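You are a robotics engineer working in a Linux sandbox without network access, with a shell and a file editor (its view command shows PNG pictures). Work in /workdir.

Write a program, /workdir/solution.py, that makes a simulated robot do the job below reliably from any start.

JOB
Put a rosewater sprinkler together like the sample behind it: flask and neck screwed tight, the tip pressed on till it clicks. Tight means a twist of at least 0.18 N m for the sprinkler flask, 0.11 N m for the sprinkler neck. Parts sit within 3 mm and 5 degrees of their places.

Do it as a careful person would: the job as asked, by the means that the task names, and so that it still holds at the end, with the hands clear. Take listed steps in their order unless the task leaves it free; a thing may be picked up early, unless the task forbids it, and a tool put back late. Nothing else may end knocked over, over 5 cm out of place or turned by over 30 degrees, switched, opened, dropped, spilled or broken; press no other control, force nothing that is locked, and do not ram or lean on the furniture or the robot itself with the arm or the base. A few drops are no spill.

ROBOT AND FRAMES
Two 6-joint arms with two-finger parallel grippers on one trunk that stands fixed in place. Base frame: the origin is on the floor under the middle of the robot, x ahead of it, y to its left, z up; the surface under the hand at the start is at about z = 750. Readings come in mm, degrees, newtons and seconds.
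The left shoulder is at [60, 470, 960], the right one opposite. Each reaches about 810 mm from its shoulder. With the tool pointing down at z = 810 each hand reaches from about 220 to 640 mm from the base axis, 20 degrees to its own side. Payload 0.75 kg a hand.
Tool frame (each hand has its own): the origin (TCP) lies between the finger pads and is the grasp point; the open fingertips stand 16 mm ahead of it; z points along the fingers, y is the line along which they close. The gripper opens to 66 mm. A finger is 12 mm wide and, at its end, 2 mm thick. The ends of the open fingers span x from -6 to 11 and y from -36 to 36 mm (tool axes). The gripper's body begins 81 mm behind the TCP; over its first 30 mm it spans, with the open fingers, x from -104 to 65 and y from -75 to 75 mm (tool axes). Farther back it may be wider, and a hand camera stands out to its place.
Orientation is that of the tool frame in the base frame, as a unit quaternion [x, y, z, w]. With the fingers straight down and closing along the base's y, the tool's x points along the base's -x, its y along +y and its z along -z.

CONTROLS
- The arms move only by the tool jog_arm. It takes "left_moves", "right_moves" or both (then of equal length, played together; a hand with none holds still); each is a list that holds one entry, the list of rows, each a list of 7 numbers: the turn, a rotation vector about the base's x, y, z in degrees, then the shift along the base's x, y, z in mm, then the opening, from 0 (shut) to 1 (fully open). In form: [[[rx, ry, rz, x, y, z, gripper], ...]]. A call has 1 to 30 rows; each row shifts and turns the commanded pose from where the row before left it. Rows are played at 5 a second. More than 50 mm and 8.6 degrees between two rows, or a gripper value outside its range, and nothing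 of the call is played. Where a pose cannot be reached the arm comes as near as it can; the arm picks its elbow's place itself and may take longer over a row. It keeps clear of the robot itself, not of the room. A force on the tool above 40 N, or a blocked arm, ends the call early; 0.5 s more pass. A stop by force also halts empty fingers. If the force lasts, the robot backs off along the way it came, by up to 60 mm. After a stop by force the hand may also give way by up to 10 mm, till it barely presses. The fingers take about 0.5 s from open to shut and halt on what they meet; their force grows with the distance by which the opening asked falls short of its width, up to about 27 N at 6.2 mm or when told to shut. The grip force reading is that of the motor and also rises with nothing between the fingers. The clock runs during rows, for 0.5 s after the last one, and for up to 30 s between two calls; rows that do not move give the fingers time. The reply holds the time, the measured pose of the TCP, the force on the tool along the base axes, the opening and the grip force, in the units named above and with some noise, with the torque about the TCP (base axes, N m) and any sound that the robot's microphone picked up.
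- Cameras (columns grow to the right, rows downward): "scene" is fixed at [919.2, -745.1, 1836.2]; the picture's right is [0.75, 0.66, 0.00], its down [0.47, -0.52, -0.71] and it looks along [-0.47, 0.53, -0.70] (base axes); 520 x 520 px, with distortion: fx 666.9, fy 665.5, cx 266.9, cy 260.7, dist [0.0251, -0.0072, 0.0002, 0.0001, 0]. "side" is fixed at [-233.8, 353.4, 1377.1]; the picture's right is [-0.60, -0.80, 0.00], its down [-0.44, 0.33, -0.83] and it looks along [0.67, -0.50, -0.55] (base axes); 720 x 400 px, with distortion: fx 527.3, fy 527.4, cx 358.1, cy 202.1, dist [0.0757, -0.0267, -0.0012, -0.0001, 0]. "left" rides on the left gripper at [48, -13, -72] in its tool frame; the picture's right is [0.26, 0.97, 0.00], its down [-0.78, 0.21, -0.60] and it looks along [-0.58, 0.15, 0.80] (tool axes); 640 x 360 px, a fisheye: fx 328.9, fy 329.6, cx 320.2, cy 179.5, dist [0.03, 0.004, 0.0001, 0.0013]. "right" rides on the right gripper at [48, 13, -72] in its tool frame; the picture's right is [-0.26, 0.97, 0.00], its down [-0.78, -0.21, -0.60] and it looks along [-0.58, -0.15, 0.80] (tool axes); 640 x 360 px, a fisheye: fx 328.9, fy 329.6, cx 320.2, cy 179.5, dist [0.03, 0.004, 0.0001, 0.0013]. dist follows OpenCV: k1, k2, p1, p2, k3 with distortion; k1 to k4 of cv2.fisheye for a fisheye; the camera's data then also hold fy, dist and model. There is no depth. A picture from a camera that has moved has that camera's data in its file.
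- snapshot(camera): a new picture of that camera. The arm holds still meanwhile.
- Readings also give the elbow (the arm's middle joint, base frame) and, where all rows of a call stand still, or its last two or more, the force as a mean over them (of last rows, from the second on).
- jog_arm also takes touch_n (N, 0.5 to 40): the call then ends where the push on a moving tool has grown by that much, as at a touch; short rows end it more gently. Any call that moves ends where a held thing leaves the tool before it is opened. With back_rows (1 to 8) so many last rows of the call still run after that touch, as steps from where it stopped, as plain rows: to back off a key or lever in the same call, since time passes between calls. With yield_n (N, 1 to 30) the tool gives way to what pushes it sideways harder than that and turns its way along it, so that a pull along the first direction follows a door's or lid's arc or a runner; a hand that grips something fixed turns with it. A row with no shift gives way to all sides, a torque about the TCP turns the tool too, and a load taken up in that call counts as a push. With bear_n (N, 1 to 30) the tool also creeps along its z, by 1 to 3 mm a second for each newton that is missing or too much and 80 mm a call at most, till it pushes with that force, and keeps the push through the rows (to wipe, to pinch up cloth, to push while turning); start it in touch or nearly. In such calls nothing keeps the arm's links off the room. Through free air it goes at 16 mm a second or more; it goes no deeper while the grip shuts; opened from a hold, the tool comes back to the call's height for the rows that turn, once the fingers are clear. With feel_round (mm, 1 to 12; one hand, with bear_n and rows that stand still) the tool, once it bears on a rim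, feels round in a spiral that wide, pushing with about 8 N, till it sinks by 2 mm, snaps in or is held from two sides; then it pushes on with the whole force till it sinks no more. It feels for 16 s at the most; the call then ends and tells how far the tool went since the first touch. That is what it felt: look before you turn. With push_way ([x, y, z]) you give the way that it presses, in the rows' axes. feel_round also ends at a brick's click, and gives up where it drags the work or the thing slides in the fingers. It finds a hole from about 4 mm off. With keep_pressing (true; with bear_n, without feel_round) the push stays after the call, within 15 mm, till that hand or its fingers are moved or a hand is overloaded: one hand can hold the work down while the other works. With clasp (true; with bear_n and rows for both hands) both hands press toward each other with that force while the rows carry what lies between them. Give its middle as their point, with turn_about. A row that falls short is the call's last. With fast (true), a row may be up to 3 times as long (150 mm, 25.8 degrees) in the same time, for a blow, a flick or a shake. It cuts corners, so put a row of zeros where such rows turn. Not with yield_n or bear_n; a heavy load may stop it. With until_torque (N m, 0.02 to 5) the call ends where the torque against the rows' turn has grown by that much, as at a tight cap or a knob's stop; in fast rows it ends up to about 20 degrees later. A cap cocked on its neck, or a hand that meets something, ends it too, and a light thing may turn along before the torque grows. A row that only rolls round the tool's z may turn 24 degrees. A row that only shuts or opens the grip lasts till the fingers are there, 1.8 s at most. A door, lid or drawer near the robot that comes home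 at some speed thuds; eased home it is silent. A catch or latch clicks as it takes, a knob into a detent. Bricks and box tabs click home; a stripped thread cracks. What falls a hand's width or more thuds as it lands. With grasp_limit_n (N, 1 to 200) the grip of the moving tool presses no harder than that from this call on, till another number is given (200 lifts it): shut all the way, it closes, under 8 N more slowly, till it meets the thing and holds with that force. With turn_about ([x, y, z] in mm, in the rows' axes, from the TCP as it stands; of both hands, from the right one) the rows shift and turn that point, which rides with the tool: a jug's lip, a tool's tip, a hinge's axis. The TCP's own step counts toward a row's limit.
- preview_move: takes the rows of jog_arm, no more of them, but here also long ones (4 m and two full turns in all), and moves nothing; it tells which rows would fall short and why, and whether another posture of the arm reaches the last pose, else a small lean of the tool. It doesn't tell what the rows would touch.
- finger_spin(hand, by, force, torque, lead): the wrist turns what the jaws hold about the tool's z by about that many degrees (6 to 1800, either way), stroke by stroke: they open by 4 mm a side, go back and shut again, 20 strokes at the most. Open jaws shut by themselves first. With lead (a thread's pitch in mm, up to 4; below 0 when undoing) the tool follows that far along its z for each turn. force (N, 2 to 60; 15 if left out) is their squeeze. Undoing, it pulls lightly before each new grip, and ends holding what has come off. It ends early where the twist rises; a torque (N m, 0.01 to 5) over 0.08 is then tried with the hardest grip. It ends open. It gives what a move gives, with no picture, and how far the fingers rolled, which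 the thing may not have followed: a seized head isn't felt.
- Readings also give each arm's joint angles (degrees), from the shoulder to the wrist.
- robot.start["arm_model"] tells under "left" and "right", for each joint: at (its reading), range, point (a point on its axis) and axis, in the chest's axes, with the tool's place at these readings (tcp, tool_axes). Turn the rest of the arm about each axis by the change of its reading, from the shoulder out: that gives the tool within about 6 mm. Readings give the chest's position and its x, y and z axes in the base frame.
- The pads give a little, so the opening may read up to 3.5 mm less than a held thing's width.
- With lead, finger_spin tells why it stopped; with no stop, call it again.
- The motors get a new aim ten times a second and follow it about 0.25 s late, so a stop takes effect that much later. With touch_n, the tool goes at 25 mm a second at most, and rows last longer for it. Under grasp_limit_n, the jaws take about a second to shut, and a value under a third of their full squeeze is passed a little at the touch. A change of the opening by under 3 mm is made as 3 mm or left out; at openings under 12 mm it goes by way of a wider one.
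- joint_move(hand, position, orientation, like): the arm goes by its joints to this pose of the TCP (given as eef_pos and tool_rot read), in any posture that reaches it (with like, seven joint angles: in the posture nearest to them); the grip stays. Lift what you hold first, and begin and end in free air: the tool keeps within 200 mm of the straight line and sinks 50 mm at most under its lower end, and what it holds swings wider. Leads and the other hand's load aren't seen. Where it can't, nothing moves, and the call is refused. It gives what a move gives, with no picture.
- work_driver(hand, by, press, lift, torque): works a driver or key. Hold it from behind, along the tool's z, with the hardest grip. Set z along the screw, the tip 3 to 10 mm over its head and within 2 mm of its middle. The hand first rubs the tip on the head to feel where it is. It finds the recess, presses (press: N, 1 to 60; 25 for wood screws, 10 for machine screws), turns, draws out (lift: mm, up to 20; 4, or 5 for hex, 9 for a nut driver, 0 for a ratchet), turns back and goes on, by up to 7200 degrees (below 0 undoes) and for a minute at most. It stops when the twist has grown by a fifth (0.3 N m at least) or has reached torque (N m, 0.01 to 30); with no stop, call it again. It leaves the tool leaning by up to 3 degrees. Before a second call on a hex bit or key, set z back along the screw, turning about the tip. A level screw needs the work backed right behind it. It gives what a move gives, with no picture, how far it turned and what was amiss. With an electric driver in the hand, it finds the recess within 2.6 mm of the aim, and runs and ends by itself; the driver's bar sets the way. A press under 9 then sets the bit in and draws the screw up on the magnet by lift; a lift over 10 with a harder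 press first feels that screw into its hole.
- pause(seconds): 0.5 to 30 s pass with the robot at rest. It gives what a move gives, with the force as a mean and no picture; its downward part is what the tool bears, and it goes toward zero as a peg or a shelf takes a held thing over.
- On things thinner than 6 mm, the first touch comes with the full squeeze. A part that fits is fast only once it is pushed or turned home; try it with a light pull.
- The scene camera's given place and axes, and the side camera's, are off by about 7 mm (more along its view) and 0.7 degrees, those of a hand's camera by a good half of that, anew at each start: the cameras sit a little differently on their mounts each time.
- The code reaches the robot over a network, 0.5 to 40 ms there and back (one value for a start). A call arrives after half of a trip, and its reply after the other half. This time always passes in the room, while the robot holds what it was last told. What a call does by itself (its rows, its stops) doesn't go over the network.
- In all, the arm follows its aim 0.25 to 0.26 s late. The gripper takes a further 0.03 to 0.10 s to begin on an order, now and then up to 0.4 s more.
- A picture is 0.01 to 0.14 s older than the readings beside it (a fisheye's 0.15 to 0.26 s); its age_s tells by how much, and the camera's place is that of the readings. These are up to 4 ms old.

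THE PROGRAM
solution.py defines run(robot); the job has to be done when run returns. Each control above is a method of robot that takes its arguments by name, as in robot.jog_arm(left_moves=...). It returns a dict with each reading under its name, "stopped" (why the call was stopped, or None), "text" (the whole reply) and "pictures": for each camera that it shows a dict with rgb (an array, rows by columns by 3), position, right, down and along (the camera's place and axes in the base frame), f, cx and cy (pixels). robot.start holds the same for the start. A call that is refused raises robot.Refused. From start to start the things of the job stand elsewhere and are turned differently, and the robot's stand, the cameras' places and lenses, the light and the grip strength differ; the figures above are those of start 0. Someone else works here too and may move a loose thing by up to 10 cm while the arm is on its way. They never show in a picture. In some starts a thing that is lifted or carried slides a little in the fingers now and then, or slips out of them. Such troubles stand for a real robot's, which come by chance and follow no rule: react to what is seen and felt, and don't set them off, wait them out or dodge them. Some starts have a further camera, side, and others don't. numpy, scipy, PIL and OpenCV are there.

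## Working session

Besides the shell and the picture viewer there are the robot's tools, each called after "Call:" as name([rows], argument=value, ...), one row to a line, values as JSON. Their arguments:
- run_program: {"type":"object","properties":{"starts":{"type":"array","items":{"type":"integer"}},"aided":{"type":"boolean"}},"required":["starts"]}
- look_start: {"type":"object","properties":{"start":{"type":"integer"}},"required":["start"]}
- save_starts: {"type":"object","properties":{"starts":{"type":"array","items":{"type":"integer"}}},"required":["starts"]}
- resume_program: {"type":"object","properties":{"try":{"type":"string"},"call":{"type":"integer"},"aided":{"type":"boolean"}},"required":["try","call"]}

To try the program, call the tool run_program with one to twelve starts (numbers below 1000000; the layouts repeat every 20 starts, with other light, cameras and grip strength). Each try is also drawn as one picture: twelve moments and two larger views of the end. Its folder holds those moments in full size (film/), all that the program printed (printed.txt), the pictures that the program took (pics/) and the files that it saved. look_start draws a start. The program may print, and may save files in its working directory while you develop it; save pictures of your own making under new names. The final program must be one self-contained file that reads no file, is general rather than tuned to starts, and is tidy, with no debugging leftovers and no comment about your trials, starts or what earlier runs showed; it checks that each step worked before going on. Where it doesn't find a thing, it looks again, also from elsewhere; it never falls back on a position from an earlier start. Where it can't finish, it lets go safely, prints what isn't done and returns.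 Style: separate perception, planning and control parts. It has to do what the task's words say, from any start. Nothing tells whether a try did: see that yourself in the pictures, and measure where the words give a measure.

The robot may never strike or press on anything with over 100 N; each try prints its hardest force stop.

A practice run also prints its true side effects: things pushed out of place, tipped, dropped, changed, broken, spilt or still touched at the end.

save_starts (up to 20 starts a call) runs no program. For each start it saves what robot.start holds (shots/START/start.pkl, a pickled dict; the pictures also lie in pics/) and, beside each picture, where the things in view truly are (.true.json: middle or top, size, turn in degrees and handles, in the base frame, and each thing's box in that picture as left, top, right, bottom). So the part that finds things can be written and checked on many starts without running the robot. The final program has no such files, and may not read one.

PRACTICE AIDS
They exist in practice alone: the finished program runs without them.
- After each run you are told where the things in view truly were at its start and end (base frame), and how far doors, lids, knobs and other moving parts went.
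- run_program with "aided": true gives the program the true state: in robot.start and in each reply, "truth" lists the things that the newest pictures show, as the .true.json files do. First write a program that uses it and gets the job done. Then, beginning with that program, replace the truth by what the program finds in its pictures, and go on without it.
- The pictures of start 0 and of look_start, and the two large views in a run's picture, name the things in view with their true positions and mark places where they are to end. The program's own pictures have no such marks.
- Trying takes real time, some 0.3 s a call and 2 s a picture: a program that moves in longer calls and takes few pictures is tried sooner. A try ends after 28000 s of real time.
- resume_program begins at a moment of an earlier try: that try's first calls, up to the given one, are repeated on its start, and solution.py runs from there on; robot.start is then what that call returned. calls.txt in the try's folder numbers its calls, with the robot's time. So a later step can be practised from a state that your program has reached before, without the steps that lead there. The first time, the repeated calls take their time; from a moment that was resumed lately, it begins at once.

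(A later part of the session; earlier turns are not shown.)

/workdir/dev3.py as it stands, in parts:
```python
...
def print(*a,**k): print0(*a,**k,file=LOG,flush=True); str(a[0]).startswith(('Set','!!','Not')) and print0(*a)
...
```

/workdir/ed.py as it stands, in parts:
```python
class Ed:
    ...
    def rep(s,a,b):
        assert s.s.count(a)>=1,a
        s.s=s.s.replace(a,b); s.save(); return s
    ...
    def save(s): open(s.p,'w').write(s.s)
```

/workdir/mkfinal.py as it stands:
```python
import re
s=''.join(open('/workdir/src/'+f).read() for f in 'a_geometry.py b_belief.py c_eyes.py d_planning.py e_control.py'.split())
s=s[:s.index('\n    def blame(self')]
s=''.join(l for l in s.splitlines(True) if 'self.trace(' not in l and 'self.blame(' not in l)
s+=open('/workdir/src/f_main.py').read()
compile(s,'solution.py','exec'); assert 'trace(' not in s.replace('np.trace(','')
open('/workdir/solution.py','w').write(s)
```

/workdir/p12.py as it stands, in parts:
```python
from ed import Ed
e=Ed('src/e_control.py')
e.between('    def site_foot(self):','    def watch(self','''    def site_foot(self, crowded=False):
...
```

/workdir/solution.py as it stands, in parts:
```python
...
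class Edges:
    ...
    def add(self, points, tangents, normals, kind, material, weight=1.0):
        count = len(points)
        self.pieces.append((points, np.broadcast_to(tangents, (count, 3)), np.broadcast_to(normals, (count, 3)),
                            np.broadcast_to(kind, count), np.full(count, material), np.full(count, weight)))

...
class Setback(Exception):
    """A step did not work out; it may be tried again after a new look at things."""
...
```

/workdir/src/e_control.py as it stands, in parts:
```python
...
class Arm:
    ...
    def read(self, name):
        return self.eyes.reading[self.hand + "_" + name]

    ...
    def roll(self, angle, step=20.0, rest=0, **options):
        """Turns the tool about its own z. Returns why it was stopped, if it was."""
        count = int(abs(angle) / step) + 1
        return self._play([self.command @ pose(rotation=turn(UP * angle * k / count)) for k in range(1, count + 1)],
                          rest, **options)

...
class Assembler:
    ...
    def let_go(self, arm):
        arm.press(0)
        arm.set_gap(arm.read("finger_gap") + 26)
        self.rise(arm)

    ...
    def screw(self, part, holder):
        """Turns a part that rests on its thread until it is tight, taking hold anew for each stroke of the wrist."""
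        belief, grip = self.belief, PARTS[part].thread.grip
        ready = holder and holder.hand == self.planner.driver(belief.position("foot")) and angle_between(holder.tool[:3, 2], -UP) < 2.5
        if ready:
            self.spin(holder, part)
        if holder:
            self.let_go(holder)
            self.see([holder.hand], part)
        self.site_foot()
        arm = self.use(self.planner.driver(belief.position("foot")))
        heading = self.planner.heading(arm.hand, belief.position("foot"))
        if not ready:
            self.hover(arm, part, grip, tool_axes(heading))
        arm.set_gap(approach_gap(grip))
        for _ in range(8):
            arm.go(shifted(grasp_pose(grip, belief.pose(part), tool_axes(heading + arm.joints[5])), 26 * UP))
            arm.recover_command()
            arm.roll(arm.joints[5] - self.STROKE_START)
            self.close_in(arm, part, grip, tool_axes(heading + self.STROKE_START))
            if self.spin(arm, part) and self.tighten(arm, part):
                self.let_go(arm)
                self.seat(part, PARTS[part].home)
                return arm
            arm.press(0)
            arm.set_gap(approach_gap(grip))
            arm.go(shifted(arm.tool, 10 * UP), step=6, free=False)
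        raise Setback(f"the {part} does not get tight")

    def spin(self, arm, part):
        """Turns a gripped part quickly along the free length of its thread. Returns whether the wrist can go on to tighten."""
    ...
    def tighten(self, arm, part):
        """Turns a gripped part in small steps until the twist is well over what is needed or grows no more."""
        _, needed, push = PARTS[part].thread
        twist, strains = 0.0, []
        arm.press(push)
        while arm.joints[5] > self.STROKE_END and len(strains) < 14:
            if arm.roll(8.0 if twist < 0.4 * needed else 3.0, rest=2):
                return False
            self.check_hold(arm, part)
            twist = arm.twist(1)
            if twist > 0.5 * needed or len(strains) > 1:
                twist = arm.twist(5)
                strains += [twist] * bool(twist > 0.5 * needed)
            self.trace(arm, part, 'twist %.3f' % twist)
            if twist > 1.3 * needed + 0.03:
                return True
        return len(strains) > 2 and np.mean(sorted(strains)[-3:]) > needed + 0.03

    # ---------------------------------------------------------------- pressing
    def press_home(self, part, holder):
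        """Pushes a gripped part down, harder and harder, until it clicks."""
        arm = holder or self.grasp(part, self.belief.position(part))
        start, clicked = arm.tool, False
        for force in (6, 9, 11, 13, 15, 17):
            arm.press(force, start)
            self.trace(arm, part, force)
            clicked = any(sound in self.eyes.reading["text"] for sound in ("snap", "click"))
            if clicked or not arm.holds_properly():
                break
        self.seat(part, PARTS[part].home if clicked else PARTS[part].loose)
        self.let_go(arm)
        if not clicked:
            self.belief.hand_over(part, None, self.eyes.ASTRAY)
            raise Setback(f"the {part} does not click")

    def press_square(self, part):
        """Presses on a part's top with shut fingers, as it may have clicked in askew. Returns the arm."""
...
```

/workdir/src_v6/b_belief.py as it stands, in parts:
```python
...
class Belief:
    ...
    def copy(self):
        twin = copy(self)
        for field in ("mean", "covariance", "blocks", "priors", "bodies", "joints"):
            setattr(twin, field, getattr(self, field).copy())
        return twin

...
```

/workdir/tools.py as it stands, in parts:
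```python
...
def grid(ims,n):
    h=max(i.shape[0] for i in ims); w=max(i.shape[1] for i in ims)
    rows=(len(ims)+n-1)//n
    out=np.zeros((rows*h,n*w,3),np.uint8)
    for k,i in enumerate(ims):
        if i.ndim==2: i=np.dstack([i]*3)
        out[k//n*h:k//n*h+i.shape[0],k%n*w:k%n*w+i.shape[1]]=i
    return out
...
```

Call:
run_program(starts=[60,61,62,63,64,65,66,67,68,69])

```text
start 60: the program ran to its end; ended at 866 s after 551 calls; force stops 0; side effects: none; picture: runs/065_start60/film.png
truly, at the start (base frame, mm): sprinkler foot middle [413.0, 56.0, 783.0], turned 80.0 degrees; copper bead middle [344.0, -173.0, 777.0], turned 89.0 degrees; green petal collar middle [376.0, 181.0, 775.0], turned 82.0 degrees; sprinkler flask middle [388.0, 270.0, 808.0], turned 82.0 degrees; sprinkler neck middle [343.0, -233.0, 811.0], turned 89.0 degrees; pierced sprinkler tip middle [344.0, -113.0, 776.0], turned 89.0 degrees; small peg board middle [382.0, 226.0, 764.0], turned -98.0 degrees; long peg board middle [344.0, -173.0, 764.0], turned -91.0 degrees; sample sign middle [511.0, 53.0, 769.0], turned -65.0 degrees; water jug middle [400.0, -400.0, 855.0], turned -70.0 degrees; sample sprinkler middle [674.0, 107.0, 879.0], turned 65.0 degrees
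truly, at the end (base frame, mm): sprinkler foot middle [351.0, 53.0, 783.0], turned 108.0 degrees; copper bead middle [350.0, 53.0, 799.0], turned -144.0 degrees; green petal collar middle [350.0, 52.0, 883.0], turned 43.0 degrees; sprinkler flask middle [351.0, 53.0, 852.0], turned 70.0 degrees; sprinkler neck middle [351.0, 53.0, 938.0], turned -165.0 degrees; pierced sprinkler tip middle [351.0, 53.0, 993.0], turned 98.0 degrees; water jug middle [400.0, -400.0, 855.0], turned -70.0 degrees; long peg board middle [343.0, -173.0, 764.0], turned -91.0 degrees; small peg board middle [381.0, 226.0, 764.0], turned -97.0 degrees
The sprinkler is put together.

start 61: the program ran to its end; ended at 867 s after 532 calls; force stops 0; side effects: none; picture: runs/065_start61/film.png
truly, at the start (base frame, mm): sprinkler foot middle [459.0, 1.0, 783.0], turned 78.0 degrees; copper bead middle [362.0, -175.0, 777.0], turned 117.0 degrees; green petal collar middle [389.0, 184.0, 775.0], turned 70.0 degrees; sprinkler flask middle [420.0, 269.0, 808.0], turned 70.0 degrees; sprinkler neck middle [389.0, -228.0, 811.0], turned 117.0 degrees; pierced sprinkler tip middle [335.0, -121.0, 776.0], turned 117.0 degrees; small peg board middle [404.0, 227.0, 764.0], turned -110.0 degrees; long peg board middle [362.0, -175.0, 764.0], turned -63.0 degrees; sample sign middle [582.0, 54.0, 769.0], turned -120.0 degrees; sample sprinkler middle [629.0, 205.0, 879.0], turned 91.0 degrees; water jug middle [400.0, -400.0, 855.0], turned -70.0 degrees; white paper wrapper middle [721.0, 222.0, 751.0], its own corners [[725.0, 197.0, 750.0], [744.0, 232.0, 750.0], [717.0, 247.0, 750.0], [699.0, 211.0, 750.0]], 100% lying open; red and green broom middle [765.0,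 -71.0, 774.0], turned 16.0 degrees
truly, at the end (base frame, mm): sprinkler foot middle [358.0, 54.0, 783.0], turned 83.0 degrees; copper bead middle [358.0, 54.0, 799.0], turned -155.0 degrees; green petal collar middle [358.0, 53.0, 883.0], turned 46.0 degrees; sprinkler flask middle [358.0, 54.0, 852.0], turned 80.0 degrees; sprinkler neck middle [358.0, 54.0, 938.0], turned -143.0 degrees; pierced sprinkler tip middle [358.0, 54.0, 993.0], turned 109.0 degrees; water jug middle [400.0, -400.0, 855.0], turned -70.0 degrees; long peg board middle [362.0, -174.0, 764.0], turned -63.0 degrees; small peg board middle [404.0, 227.0, 764.0], turned -110.0 degrees
The sprinkler is put together.

start 62: the program ran to its end; ended at 873 s after 554 calls; force stops 0; side effects: none; picture: runs/065_start62/film.png
truly, at the start (base frame, mm): sprinkler foot middle [459.0, 79.0, 783.0], turned 96.0 degrees; copper bead middle [368.0, -118.0, 777.0], turned 116.0 degrees; green petal collar middle [406.0, 200.0, 775.0], turned 77.0 degrees; sprinkler flask middle [427.0, 287.0, 808.0], turned 77.0 degrees; sprinkler neck middle [395.0, -172.0, 811.0], turned 116.0 degrees; pierced sprinkler tip middle [341.0, -64.0, 776.0], turned 116.0 degrees; long peg board middle [368.0, -118.0, 764.0], turned -64.0 degrees; small peg board middle [417.0, 244.0, 764.0], turned -103.0 degrees; water jug middle [400.0, -350.0, 855.0], turned -70.0 degrees; sample sprinkler middle [592.0, 290.0, 879.0], turned 84.0 degrees; sample sign middle [534.0, 130.0, 769.0], turned -80.0 degrees
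truly, at the end (base frame, mm): sprinkler foot middle [323.0, 64.0, 783.0], turned 124.0 degrees; copper bead middle [323.0, 64.0, 799.0], turned -169.0 degrees; green petal collar middle [323.0, 63.0, 883.0], turned 43.0 degrees; sprinkler flask middle [323.0, 64.0, 852.0], turned 43.0 degrees; sprinkler neck middle [323.0, 64.0, 938.0], turned -153.0 degrees; pierced sprinkler tip middle [323.0, 64.0, 993.0], turned 141.0 degrees; water jug middle [400.0, -350.0, 855.0], turned -70.0 degrees; small peg board middle [416.0, 244.0, 764.0], turned -103.0 degrees; long peg board middle [368.0, -118.0, 764.0], turned -63.0 degrees; sample sprinkler middle [592.0, 290.0, 879.0], turned 84.0 degrees
The sprinkler is put together.

start 63: the program ran to its end; ended at 814 s after 498 calls; force stops 0; side effects: none; picture: runs/065_start63/film.png
truly, at the start (base frame, mm): sprinkler foot middle [429.0, -29.0, 783.0], turned 103.0 degrees; copper bead middle [374.0, -192.0, 777.0], turned 96.0 degrees; green petal collar middle [332.0, 82.0, 775.0], turned 83.0 degrees; sprinkler flask middle [343.0, 171.0, 808.0], turned 83.0 degrees; sprinkler neck middle [381.0, -251.0, 811.0], turned 96.0 degrees; pierced sprinkler tip middle [368.0, -132.0, 776.0], turned 96.0 degrees; long peg board middle [374.0, -192.0, 764.0], turned -84.0 degrees; small peg board middle [338.0, 126.0, 764.0], turned -97.0 degrees; water jug middle [400.0, -450.0, 855.0], turned -70.0 degrees; sample sign middle [556.0, 58.0, 769.0], turned -68.0 degrees
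truly, at the end (base frame, mm): sprinkler foot middle [318.0, -43.0, 783.0], turned 65.0 degrees; copper bead middle [318.0, -43.0, 799.0], turned -154.0 degrees; green petal collar middle [318.0, -43.0, 883.0], turned 91.0 degrees; sprinkler flask middle [318.0, -43.0, 852.0], turned 78.0 degrees; sprinkler neck middle [318.0, -43.0, 938.0], turned 46.0 degrees; pierced sprinkler tip middle [318.0, -43.0, 993.0], turned 47.0 degrees; water jug middle [400.0, -450.0, 855.0], turned -70.0 degrees; long peg board middle [373.0, -192.0, 764.0], turned -84.0 degrees; small peg board middle [338.0, 126.0, 764.0], turned -97.0 degrees
The sprinkler is put together.

start 64: the program ran to its end; ended at 929 s after 593 calls; force stops 0; side effects: none; picture: runs/065_start64/film.png
truly, at the start (base frame, mm): sprinkler foot middle [462.0, -33.0, 783.0], turned 68.0 degrees; copper bead middle [350.0, -215.0, 777.0], turned 111.0 degrees; green petal collar middle [382.0, 145.0, 775.0], turned 57.0 degrees; sprinkler flask middle [432.0, 221.0, 808.0], turned 57.0 degrees; sprinkler neck middle [372.0, -270.0, 811.0], turned 111.0 degrees; pierced sprinkler tip middle [328.0, -159.0, 776.0], turned 111.0 degrees; long peg board middle [350.0, -215.0, 764.0], turned -69.0 degrees; water jug middle [400.0, -450.0, 855.0], turned -70.0 degrees; small peg board middle [407.0, 183.0, 764.0], turned -123.0 degrees; sample sign middle [527.0, 163.0, 769.0], turned -95.0 degrees; sample sprinkler middle [670.0, 55.0, 879.0], turned 70.0 degrees
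truly, at the end (base frame, mm): sprinkler foot middle [325.0, -34.0, 783.0], turned 3.0 degrees; copper bead middle [325.0, -34.0, 799.0], turned 170.0 degrees; green petal collar middle [324.0, -35.0, 883.0], turned 16.0 degrees; sprinkler flask middle [325.0, -34.0, 852.0], turned -29.0 degrees; sprinkler neck middle [325.0, -34.0, 938.0], turned 38.0 degrees; pierced sprinkler tip middle [325.0, -34.0, 993.0], turned 161.0 degrees; water jug middle [400.0, -450.0, 855.0], turned -70.0 degrees; long peg board middle [350.0, -215.0, 764.0], turned -68.0 degrees; small peg board middle [406.0, 183.0, 764.0], turned -123.0 degrees; sample sign middle [527.0, 163.0, 769.0], turned -95.0 degrees
The sprinkler is put together.

start 65: the program ran to its end; ended at 807 s after 515 calls; force stops 0; side effects: none; picture: runs/065_start65/film.png
truly, at the start (base frame, mm): sprinkler foot middle [413.0, -7.0, 783.0], turned 55.0 degrees; copper bead middle [452.0, -173.0, 777.0], turned 100.0 degrees; green petal collar middle [454.0, 113.0, 775.0], turned 87.0 degrees; sprinkler flask middle [459.0, 203.0, 808.0], turned 87.0 degrees; sprinkler neck middle [462.0, -232.0, 811.0], turned 100.0 degrees; pierced sprinkler tip middle [442.0, -114.0, 776.0], turned 100.0 degrees; small peg board middle [456.0, 158.0, 764.0], turned -93.0 degrees; sample sign middle [548.0, 106.0, 769.0], turned -83.0 degrees; long peg board middle [452.0, -173.0, 764.0], turned -80.0 degrees; water jug middle [400.0, -450.0, 855.0], turned -70.0 degrees; sample sprinkler middle [652.0, 87.0, 879.0], turned 67.0 degrees; white paper wrapper middle [721.0, 172.0, 751.0], its own corners [[725.0, 147.0, 750.0], [744.0, 182.0, 750.0], [717.0, 197.0, 750.0], [699.0, 161.0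, 750.0]], 100% lying open; red and green broom middle [765.0, -121.0, 774.0], turned 16.0 degrees; lid middle [571.0, 493.0, 772.0], turned 58.0 degrees; black oil bottle middle [614.0, 466.0, 772.0], turned 58.0 degrees
truly, at the end (base frame, mm): sprinkler foot middle [338.0, -37.0, 783.0], turned 33.0 degrees; copper bead middle [338.0, -38.0, 799.0], turned -168.0 degrees; green petal collar middle [338.0, -38.0, 883.0], turned 78.0 degrees; sprinkler flask middle [338.0, -37.0, 852.0], turned -27.0 degrees; sprinkler neck middle [338.0, -37.0, 938.0], turned 44.0 degrees; pierced sprinkler tip middle [338.0, -37.0, 993.0], turned 114.0 degrees; water jug middle [400.0, -450.0, 855.0], turned -70.0 degrees; long peg board middle [453.0, -173.0, 764.0], turned -80.0 degrees; small peg board middle [456.0, 158.0, 764.0], turned -93.0 degrees
The sprinkler is put together.

start 66: the program ran to its end; ended at 968 s after 564 calls; force stops 0; side effects: none; picture: runs/065_start66/film.png
truly, at the start (base frame, mm): sprinkler foot middle [417.0, 101.0, 783.0], turned 80.0 degrees; copper bead middle [433.0, -69.0, 777.0], turned 94.0 degrees; green petal collar middle [332.0, 236.0, 775.0], turned 54.0 degrees; sprinkler flask middle [385.0, 309.0, 808.0], turned 54.0 degrees; sprinkler neck middle [437.0, -129.0, 811.0], turned 94.0 degrees; pierced sprinkler tip middle [428.0, -10.0, 776.0], turned 94.0 degrees; water jug middle [400.0, -300.0, 855.0], turned -70.0 degrees; long peg board middle [433.0, -69.0, 764.0], turned -86.0 degrees; small peg board middle [358.0, 273.0, 764.0], turned -126.0 degrees; sample sign middle [551.0, 272.0, 769.0], turned -80.0 degrees; sample sprinkler middle [683.0, 199.0, 879.0], turned 119.0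 degrees
truly, at the end (base frame, mm): sprinkler foot middle [316.0, 72.0, 783.0], turned 57.0 degrees; copper bead middle [315.0, 72.0, 799.0], turned -144.0 degrees; green petal collar middle [315.0, 72.0, 883.0], turned 31.0 degrees; sprinkler flask middle [316.0, 72.0, 852.0], turned 29.0 degrees; sprinkler neck middle [316.0, 72.0, 938.0], turned 140.0 degrees; pierced sprinkler tip middle [316.0, 72.0, 993.0], turned 108.0 degrees; water jug middle [400.0, -300.0, 855.0], turned -70.0 degrees; small peg board middle [358.0, 273.0, 764.0], turned -126.0 degrees; sample sign middle [551.0, 272.0, 769.0], turned -80.0 degrees; long peg board middle [433.0, -69.0, 764.0], turned -86.0 degrees
Setback: the foot is not where it was.
The sprinkler is put together.

start 67: the program ran to its end; ended at 851 s after 519 calls; force stops 0; side effects: none; picture: runs/065_start67/film.png
truly, at the start (base frame, mm): sprinkler foot middle [410.0, 48.0, 783.0], turned 68.0 degrees; copper bead middle [347.0, -108.0, 777.0], turned 93.0 degrees; green petal collar middle [324.0, 192.0, 775.0], turned 98.0 degrees; sprinkler flask middle [312.0, 281.0, 808.0], turned 98.0 degrees; sprinkler neck middle [350.0, -168.0, 811.0], turned 93.0 degrees; pierced sprinkler tip middle [344.0, -48.0, 776.0], turned 93.0 degrees; sample sprinkler middle [518.0, 254.0, 879.0], turned 94.0 degrees; small peg board middle [318.0, 237.0, 764.0], turned -82.0 degrees; long peg board middle [347.0, -108.0, 764.0], turned -87.0 degrees; sample sign middle [547.0, 78.0, 769.0], turned -111.0 degrees; water jug middle [350.0, -400.0, 855.0], turned -70.0 degrees; white paper wrapper middle [671.0, 222.0, 751.0], its own corners [[675.0, 197.0, 750.0], [694.0, 232.0,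 750.0], [667.0, 247.0, 750.0], [649.0, 211.0, 750.0]], 100% lying open; red and green broom middle [715.0, -71.0, 774.0], turned 16.0 degrees
truly, at the end (base frame, mm): sprinkler foot middle [300.0, 64.0, 783.0], turned 63.0 degrees; copper bead middle [301.0, 64.0, 799.0], turned -169.0 degrees; green petal collar middle [301.0, 64.0, 883.0], turned 42.0 degrees; sprinkler flask middle [300.0, 64.0, 852.0], turned 37.0 degrees; sprinkler neck middle [300.0, 64.0, 938.0], turned -145.0 degrees; pierced sprinkler tip middle [300.0, 64.0, 993.0], turned 123.0 degrees; water jug middle [350.0, -400.0, 855.0], turned -70.0 degrees; small peg board middle [318.0, 237.0, 764.0], turned -82.0 degrees; sample sprinkler middle [518.0, 254.0, 879.0], turned 94.0 degrees; long peg board middle [347.0, -108.0, 764.0], turned -87.0 degrees
The sprinkler is put together.

start 68: the program ran to its end; ended at 920 s after 593 calls; force stops 0; side effects: none; picture: runs/065_start68/film.png
truly, at the start (base frame, mm): sprinkler foot middle [569.0, 9.0, 783.0], turned 86.0 degrees; copper bead middle [518.0, -178.0, 777.0], turned 128.0 degrees; green petal collar middle [447.0, 102.0, 775.0], turned 95.0 degrees; sprinkler flask middle [440.0, 192.0, 808.0], turned 95.0 degrees; sprinkler neck middle [555.0, -225.0, 811.0], turned 128.0 degrees; pierced sprinkler tip middle [480.0, -131.0, 776.0], turned 128.0 degrees; small peg board middle [443.0, 147.0, 764.0], turned -85.0 degrees; long peg board middle [518.0, -178.0, 764.0], turned -52.0 degrees; water jug middle [500.0, -450.0, 855.0], turned -70.0 degrees; sample sign middle [676.0, 41.0, 769.0], turned -82.0 degrees; sample sprinkler middle [736.0, 165.0, 879.0], turned 76.0 degrees
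truly, at the end (base frame, mm): sprinkler foot middle [409.0, -65.0, 783.0], turned 27.0 degrees; copper bead middle [410.0, -66.0, 799.0], turned 161.0 degrees; green petal collar middle [410.0, -66.0, 883.0], turned 40.0 degrees; sprinkler flask middle [409.0, -65.0, 852.0], turned -35.0 degrees; sprinkler neck middle [409.0, -65.0, 938.0], turned 15.0 degrees; pierced sprinkler tip middle [409.0, -65.0, 993.0], turned 39.0 degrees; water jug middle [500.0, -450.0, 855.0], turned -70.0 degrees; small peg board middle [443.0, 148.0, 764.0], turned -85.0 degrees; long peg board middle [517.0, -178.0, 764.0], turned -52.0 degrees
The sprinkler is put together.

start 69: the program ran to its end; ended at 870 s after 551 calls; force stops 0; side effects: none; picture: runs/065_start69/film.png
truly, at the start (base frame, mm): sprinkler foot middle [402.0, 141.0, 783.0], turned 70.0 degrees; copper bead middle [401.0, -61.0, 777.0], turned 81.0 degrees; green petal collar middle [391.0, 270.0, 775.0], turned 92.0 degrees; sprinkler flask middle [389.0, 360.0, 808.0], turned 92.0 degrees; sprinkler neck middle [391.0, -120.0, 811.0], turned 81.0 degrees; pierced sprinkler tip middle [410.0, -1.0, 776.0], turned 81.0 degrees; long peg board middle [401.0, -61.0, 764.0], turned -99.0 degrees; water jug middle [350.0, -300.0, 855.0], turned -70.0 degrees; sample sprinkler middle [573.0, 327.0, 879.0], turned 113.0 degrees; small peg board middle [390.0, 315.0, 764.0], turned -88.0 degrees; sample sign middle [526.0, 193.0, 769.0], turned -104.0 degrees
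truly, at the end (base frame, mm): sprinkler foot middle [314.0, 76.0, 783.0], turned 67.0 degrees; copper bead middle [314.0, 75.0, 799.0], turned 91.0 degrees; green petal collar middle [315.0, 76.0, 883.0], turned 11.0 degrees; sprinkler flask middle [314.0, 76.0, 852.0], turned 84.0 degrees; sprinkler neck middle [314.0, 76.0, 938.0], turned 62.0 degrees; pierced sprinkler tip middle [314.0, 76.0, 993.0], turned 93.0 degrees; water jug middle [350.0, -300.0, 855.0], turned -70.0 degrees; small peg board middle [390.0, 315.0, 764.0], turned -88.0 degrees; sample sprinkler middle [573.0, 327.0, 879.0], turned 113.0 degrees; long peg board middle [399.0, -59.0, 764.0], turned -99.0 degrees; sample sign middle [526.0, 193.0, 769.0], turned -104.0 degrees
The sprinkler is put together.
```

View /workdir/runs/065_start66/film.png

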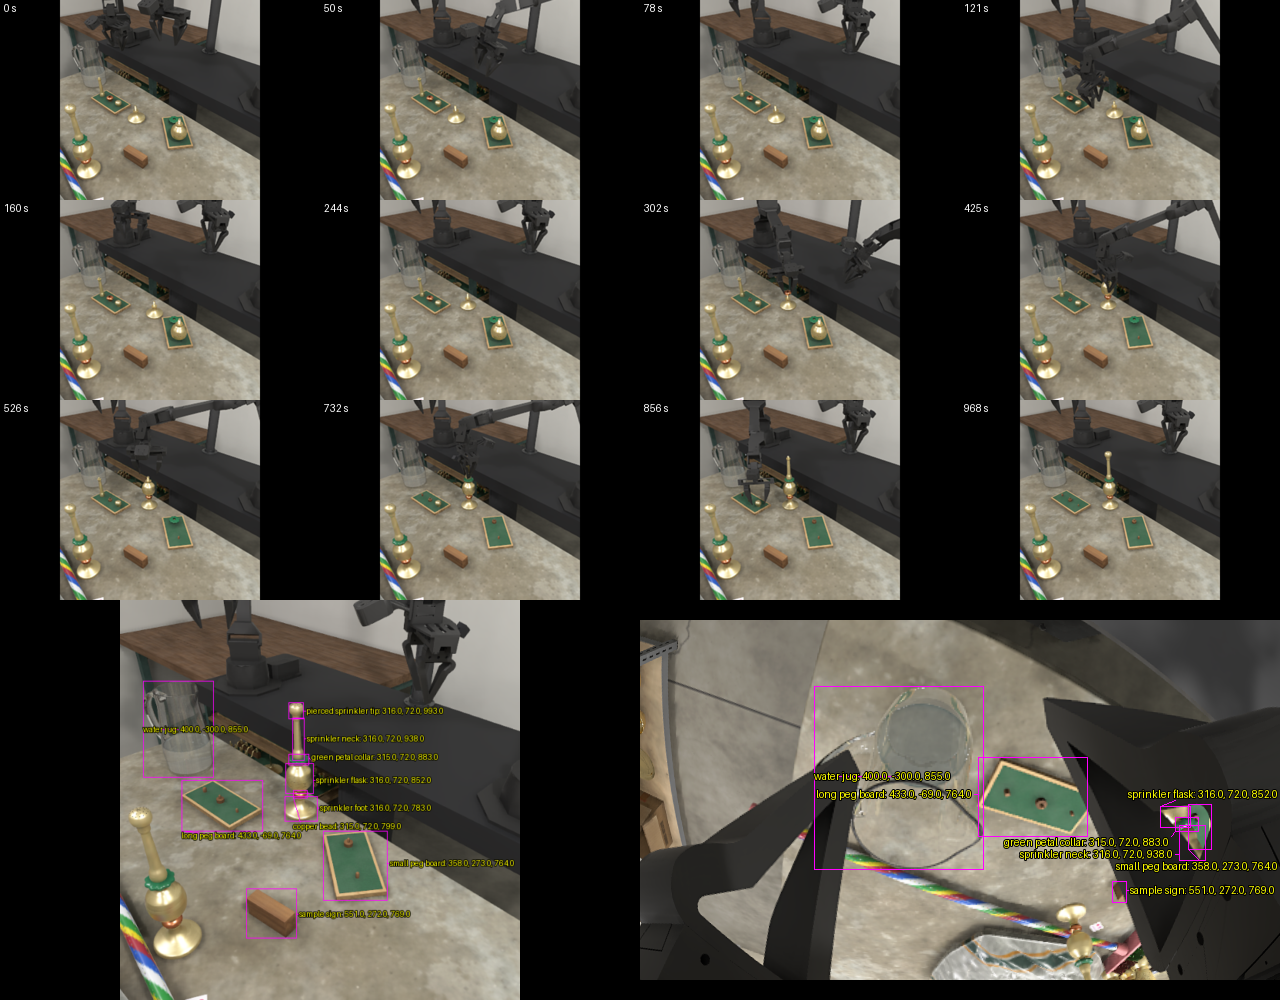

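```bash
cd /workdir && python - <<'EOF'
import glob,cv2,tools,numpy as np
ims=[]
for s in range(60,70):
    fs=sorted(glob.glob('runs/065_start%d/pics/*.png'%s),key=lambda f:int(f.split('/')[-1].split('_')[0]))
    im=cv2.imread(fs[-1])[...,::-1].copy(); cv2.putText(im,str(s),(8,28),0,1,(255,0,0),2); ims.append(cv2.resize(im,None,fx=.66,fy=.66,interpolation=cv2.INTER_AREA))
tools.save('a',tools.grid(ims,3))
EOF
```

```text
(no output)
```

View /workdir/v/a.png

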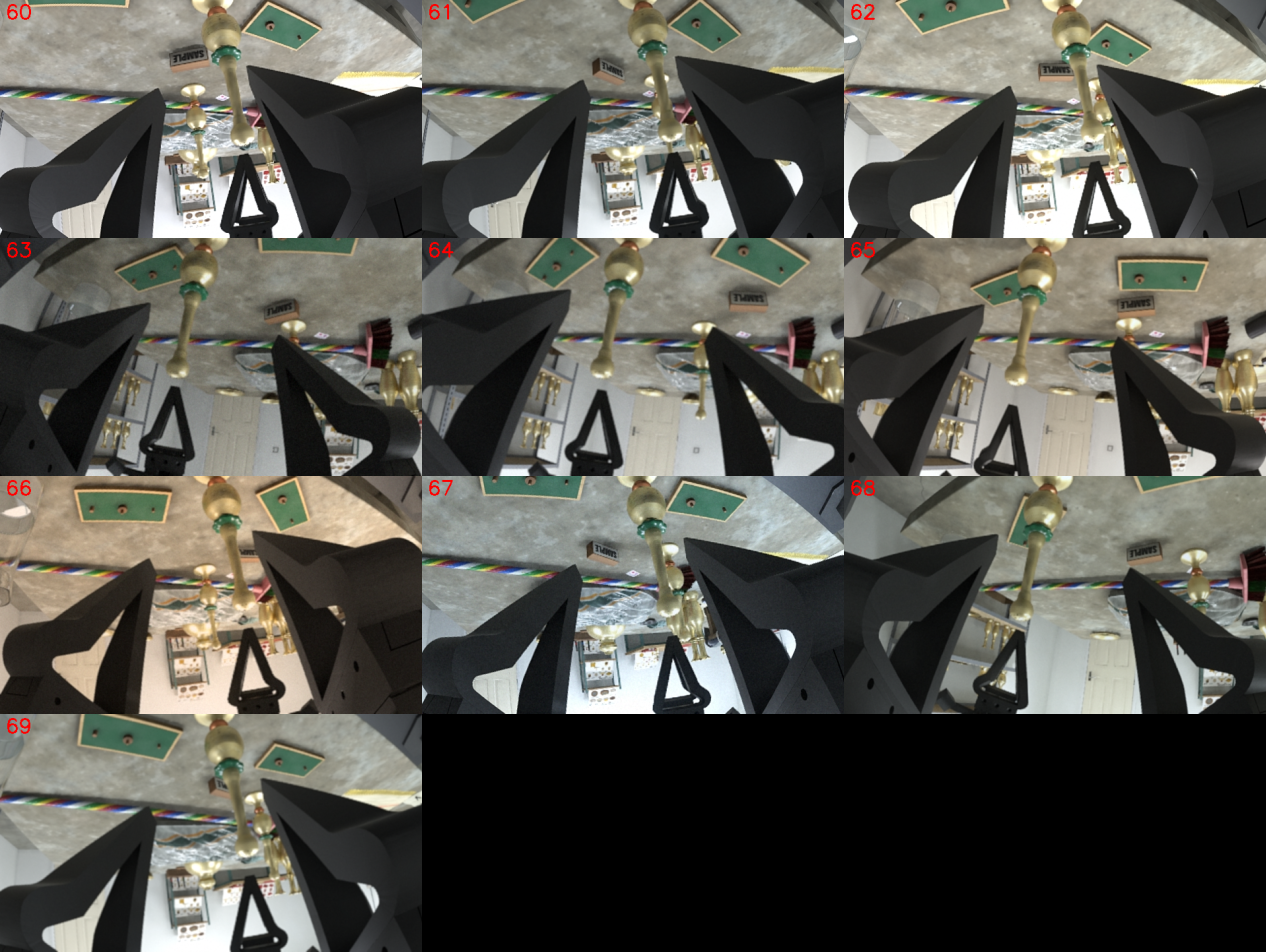

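```bash
cd /workdir && python - <<'EOF'
from ed import Ed
e=Ed('src/e_control.py')
e.rep('''            if self.spin(arm, part) and self.tighten(arm, part):
                self.let_go(arm)
''','''            twist = self.spin(arm, part) and self.tighten(arm, part)
            if twist:
                print(f"The {part} is screwed tight with about {twist:.2f} N m.")
                self.let_go(arm)
''')
e.rep('''        """Turns a gripped part in small steps until the twist is well over what is needed or grows no more."""
''','''        """Turns a gripped part in small steps until the twist is well over what is needed or grows no more.

        Returns that twist, or None if the part is not tight yet.
        """
''')
e.rep('''            if arm.roll(8.0 if twist < 0.4 * needed else 3.0, rest=2):
                return False
''','''            if arm.roll(8.0 if twist < 0.4 * needed else 3.0, rest=2):
                return None
''')
e.rep('''                return True
        return len(strains) > 2 and np.mean(sorted(strains)[-3:]) > needed + 0.03
''','''                return twist
        twist = np.mean(sorted(strains)[-3:]) if len(strains) > 2 else 0.0
        return twist if twist > needed + 0.03 else None
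''')
e.rep('''            raise Setback(f"the {part} does not click")
''','''            raise Setback(f"the {part} does not click")
        print(f"The {part} has clicked home.")
''')
EOF
python mkfinal.py; sed -n 1,150p solution.py; python - <<'EOF'
import ast,re,collections
s=open('/workdir/solution.py').read(); t=ast.parse(s)
words=collections.Counter(re.findall(r'[A-Za-z_][A-Za-z_0-9]*',s))
defs=set()
for n in ast.walk(t):
    if isinstance(n,(ast.FunctionDef,ast.ClassDef)): defs.add(n.name)
    elif isinstance(n,ast.Name) and isinstance(n.ctx,ast.Store): defs.add(n.id)
    elif isinstance(n,ast.Attribute) and isinstance(n.ctx,ast.Store): defs.add(n.attr)
    elif isinstance(n,ast.alias): defs.add(n.asname or n.name)
print('once:',[d for d in defs if words[d]<2])
for f in ast.walk(t):
    if isinstance(f,ast.FunctionDef):
        st={n.id for n in ast.walk(f) if isinstance(n,ast.Name) and isinstance(n.ctx,ast.Store)}|{a.arg for a in f.args.args}
        ld={n.id for n in ast.walk(f) if isinstance(n,ast.Name) and isinstance(n.ctx,ast.Load)}
        u=st-ld-{'_','self'}
        if u: print(f.name,u)
L=[len(l) for l in s.splitlines()]; print(len(L),max(L),sum(l>120 for l in L),sum(l>135 for l in L))
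print([l.strip() for l in s.splitlines() if '#' in l and '----' not in l and '====' not in l])
EOF
```

```text
"""Puts a rosewater sprinkler together: foot, bead, flask, collar, neck, tip.

Lengths are in mm, angles in degrees, poses are 4 x 4 matrices in the base frame.
"""
from collections import Counter, namedtuple
from copy import copy
from itertools import islice, product

import cv2
import numpy as np
from scipy.spatial.transform import Rotation

HANDS = ("left", "right")
OTHER = {"left": "right", "right": "left"}
TABLE_Z = 750.0
TRUNK_FRONT, TRUNK_TOP = 180.0, 842.0
OPENING = 66.0
UP = np.array([0.0, 0.0, 1.0])
DEG = np.pi / 180


# ======================================================================== geometry

def turn(vector):
    """Rotation matrix of a rotation vector in degrees."""
    return cv2.Rodrigues(np.asarray(vector, float) * DEG)[0]


def turn_vector(rotation):
    return Rotation.from_matrix(rotation).as_rotvec() / DEG


def pose(position=(0, 0, 0), rotation=np.eye(3)):
    result = np.eye(4)
    result[:3, :3], result[:3, 3] = rotation, position
    return result


def inverse(frame):
    return pose(-frame[:3, 3] @ frame[:3, :3], frame[:3, :3].T)


def outward(frame, points):
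    """Points given in a frame, in the axes that the frame itself is given in."""
    return np.asarray(points, float) @ frame[:3, :3].T + frame[:3, 3]


def inward(frame, points):
    return (np.asarray(points, float) - frame[:3, 3]) @ frame[:3, :3]


def shifted(frame, shift):
    return pose(frame[:3, 3] + shift, frame[:3, :3])


def difference(goal, frame):
    """The turn and the shift that take a frame to a goal."""
    return np.r_[turn_vector(goal[:3, :3] @ frame[:3, :3].T), goal[:3, 3] - frame[:3, 3]]


def unit(vectors):
    return vectors / (np.linalg.norm(vectors, axis=-1, keepdims=True) + 1e-12)


def angle_between(a, b):
    return np.arctan2(np.linalg.norm(np.cross(a, b)), np.dot(a, b)) / DEG


def rotation_onto(a, b):
    """The shortest rotation that takes direction a to direction b."""
    return turn(unit(np.cross(a, b)) * angle_between(a, b))


def bearing(vector):
    return np.arctan2(vector[1], vector[0]) / DEG


def ramp(values, low, high):
    return np.clip((values - low) / (high - low), 0, 1)


def behind_trunk(eye, points):
    """Which points of the work area the robot's trunk, a wide platform, hides from an eye."""
    share = (TRUNK_FRONT - eye[0]) / np.maximum(points[..., 0] - eye[0], 1e-6)
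    return (share > 0) & (eye[2] + share * (points[..., 2] - eye[2]) < TRUNK_TOP + 3)


class Lens:
    """A pinhole camera with distortion, or a fisheye."""

    def __init__(self, data):
        self.focal = np.array([data["f"], data.get("fy", data["f"])], float)
        self.centre = np.array([data["cx"], data["cy"]], float)
        self.k = np.array(data.get("dist", [0] * 5), float)
        self.fisheye = data.get("model") == "fisheye"
        self.size = np.array(data["rgb"].shape[1::-1])

    def project(self, points):
        k = self.k
        if self.fisheye:
            radius = np.hypot(points[..., 0], points[..., 1]) + 1e-12
            angle = np.arctan2(radius, points[..., 2])
            a2 = angle * angle
            scale = angle * (1 + a2 * (k[0] + a2 * (k[1] + a2 * (k[2] + a2 * k[3])))) / radius
            return points[..., :2] * scale[..., None] * self.focal + self.centre
        depth = np.maximum(points[..., 2], 1e-6)
        x, y = points[..., 0] / depth, points[..., 1] / depth
        r2 = np.minimum(x * x + y * y, 2.0)
        scale = 1 + r2 * (k[0] + r2 * (k[1] + r2 * k[4]))
        plane = np.stack([x * scale + 2 * k[2] * x * y + k[3] * (r2 + 2 * x * x),
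                          y * scale + k[2] * (r2 + 2 * y * y) + 2 * k[3] * x * y], -1)
        return plane * self.focal + self.centre

    def covers(self, pixels, margin=5):
        return ((pixels > margin) & (pixels < self.size - 1 - margin)).all(-1)


class Chain:
    """Kinematics of one arm. Twists are columns: the turn, then the shift of the origin.

    Joint angles are counted alike for both arms: the first about the vertical, the two rolls against the tool's z.
    """
    MOVING = [0, 1, 3, 4, 5, 6]

    def __init__(self, start, hand):
        model = start["arm_model"][hand]
        chest = pose(start["chest position"], np.array(start["chest axes"], float).T)
        tool_axes = Rotation.from_matrix(np.array(model["tool_axes"], float).T).as_matrix()
        self.tool = chest @ pose(model["tcp"], tool_axes)
        axes = unit(np.array(model["axis"], float)[self.MOVING] @ chest[:3, :3].T)
        self.points = outward(chest, np.array(model["point"])[self.MOVING])
        self.signs = np.sign([axes[0] @ UP, 1, 1, axes[3] @ (self.points[2] - self.points[4]), 1, -axes[5] @ self.tool[:3, 2]])
        self.axes = axes * self.signs[:, None]
        self.limits = np.sort(np.array(model["range"], float)[self.MOVING] * self.signs[:, None])
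        self.zero = self.from_reading(model["at"])
        self.shoulder = self.points[1]

    def from_reading(self, angles):
        return np.array(angles, float)[self.MOVING] * self.signs

    def to_reading(self, joints):
        return np.insert(joints * self.signs, 2, 0.0).tolist()

    def links(self, joints):
        """How far each link has moved from the model's posture."""
        frames, frame = [], np.eye(4)
        for point, axis, angle in zip(self.points, self.axes, joints - self.zero):
            rotation = turn(axis * angle)
            frame = frame @ pose(point - rotation @ point, rotation)
            frames.append(frame)
once: []
hides {'grow'}
2212 144 76 9
["# A grip is a height over a part's bottom, the part's width there, and where between the fingers (tool axes) that height is to lie.", '# A part has room to slide where it lies deep in the fingers; the tip lies less deep, as pressing drives it inward.', '# For a screwed part: the grip to turn it, the twist to reach (N m), and the push (N) that keeps the foot from turning along.', '# How much too high, and how far askew, a part may rest when it has been put on.', '# What a part goes onto, the height of its bottom over that of its base when merely put on and when home, the grip to carry it.', '# A thing with its nominal place in the frame of its parent: the room (None), a hand or another body.', '# How well a thing fits a picture at a pose, and the pins that lead a fit there.']
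```

```bash
cd /workdir && awk 'length>132 {print FILENAME":"FNR": "$0}' src/*.py
```

```text
src/b_belief.py:352:             self.mean += np.linalg.solve(information + rates.T @ rates / 4, rates.T @ misses / 4 + information @ (prior - self.mean))
src/c_eyes.py:33:     filled, shown = np.array([picture.material_at(camera, hearts, shape.material) for picture, camera in views]).mean(3).swapaxes(0, 1)
src/c_eyes.py:110:         self.missing -= {name for name in self.missing if self.shows(picture, name) and self._prominence(picture, trial, name) > self.PROMINENT}
src/c_eyes.py:116:             picture.fits.update(belief.observe(picture, [name for name in belief.bodies if name not in gone], sum(found.values(), [])))
src/c_eyes.py:125:         """The tip's outline hardly tells how it leans; from near by, the rings of holes in its top do. Returns whether they show."""
src/c_eyes.py:187:         """Searches a hand's picture for a part that may have slid or turned in its fingers, and moves it where it fits far better."""
src/c_eyes.py:209:         score, place = max((refined(start) for _, start in sorted(rough, key=lambda entry: -entry[0])[:10]), key=lambda entry: entry[0])
src/c_eyes.py:228:         kinds = [(outline["name"] == part) & (outline["kind"] == kind) for kind in ((LIMB, CREASE) if shape.bore or shape.socket else (LIMB,))]
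src/c_eyes.py:285:         spots = spots_between(*(self.WORK_AREA if name in self.missing else (place - self.FARTHEST_MOVE, place + self.FARTHEST_MOVE)))
src/c_eyes.py:313:             views.append((picture.without(camera, [(SHAPES[name], trial.pose(name)) for name in trial.bodies if name not in BOARDS]), camera))
src/c_eyes.py:337:                    for axis in directions(np.arange(0, 91 if shape.bore else 170, apart), apart) for rotation in [rotation_onto(UP, axis)]]
src/c_eyes.py:339:         score, frame = max((self._trial(part, start, pictures) for start in starts), key=lambda trial: trial[0], default=(0.0, None))
src/d_planning.py:198:         """Postures that lead up, across (in a swing, or else straight) and down to a pose, no higher than it takes to stay clear."""
src/d_planning.py:280:                 cost += min(6.0, *(self._strain(taker, holding_pose(hold, bottom, turn(180 * UP) @ axes), *manner) for taker in HANDS))
src/d_planning.py:286:         """The cost, hand and axes with which a free hand takes a part, so that it can put it down at a point if one is given; or None.
src/d_planning.py:303:                 putting = self.putting(hand, part, inverse(grasp_pose(PARTS[part].carry, np.eye(4), tool_axes(0, tilt))), bottom, room)
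src/d_planning.py:348:         cost = np.linalg.norm(spots - belief.position(part), axis=1) / 300 + np.maximum(50 - inside, 0) / 12 + np.maximum(25 - free, 0) / 5
src/d_planning.py:350:             cost += np.maximum((165 if name == "sample" else 120) - np.linalg.norm((spots - belief.position(name))[:, :2], axis=1), 0) / 12
src/d_planning.py:398:         views = [self.view(hand, np.array([x, y * side, TABLE_Z]), 400, tilt, offset * side) for x, y, tilt, offset in self.OVERVIEWS]
src/d_planning.py:405:             views += islice(self._free(hand, (self.view(hand, point, distance + more, tilt, offset) for more in range(0, 101, 25)), room), 1)
src/d_planning.py:413:             tools = (self.view(hand, middle, distance, tilt, offset) for distance in np.arange(120 + height, 360, 18) for offset in offsets)
src/e_control.py:325:         """Sets a held part on a free spot of the table, as upright as may be; where there is none in reach, it stays in the hand."""
src/e_control.py:349:             if part not in belief.strays() or (planner.grip(part, self.destination(part)) and (part != "tip" or self.lean(part) < 10)):
src/e_control.py:448:         ready = holder and holder.hand == self.planner.driver(belief.position("foot")) and angle_between(holder.tool[:3, 2], -UP) < 2.5
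```

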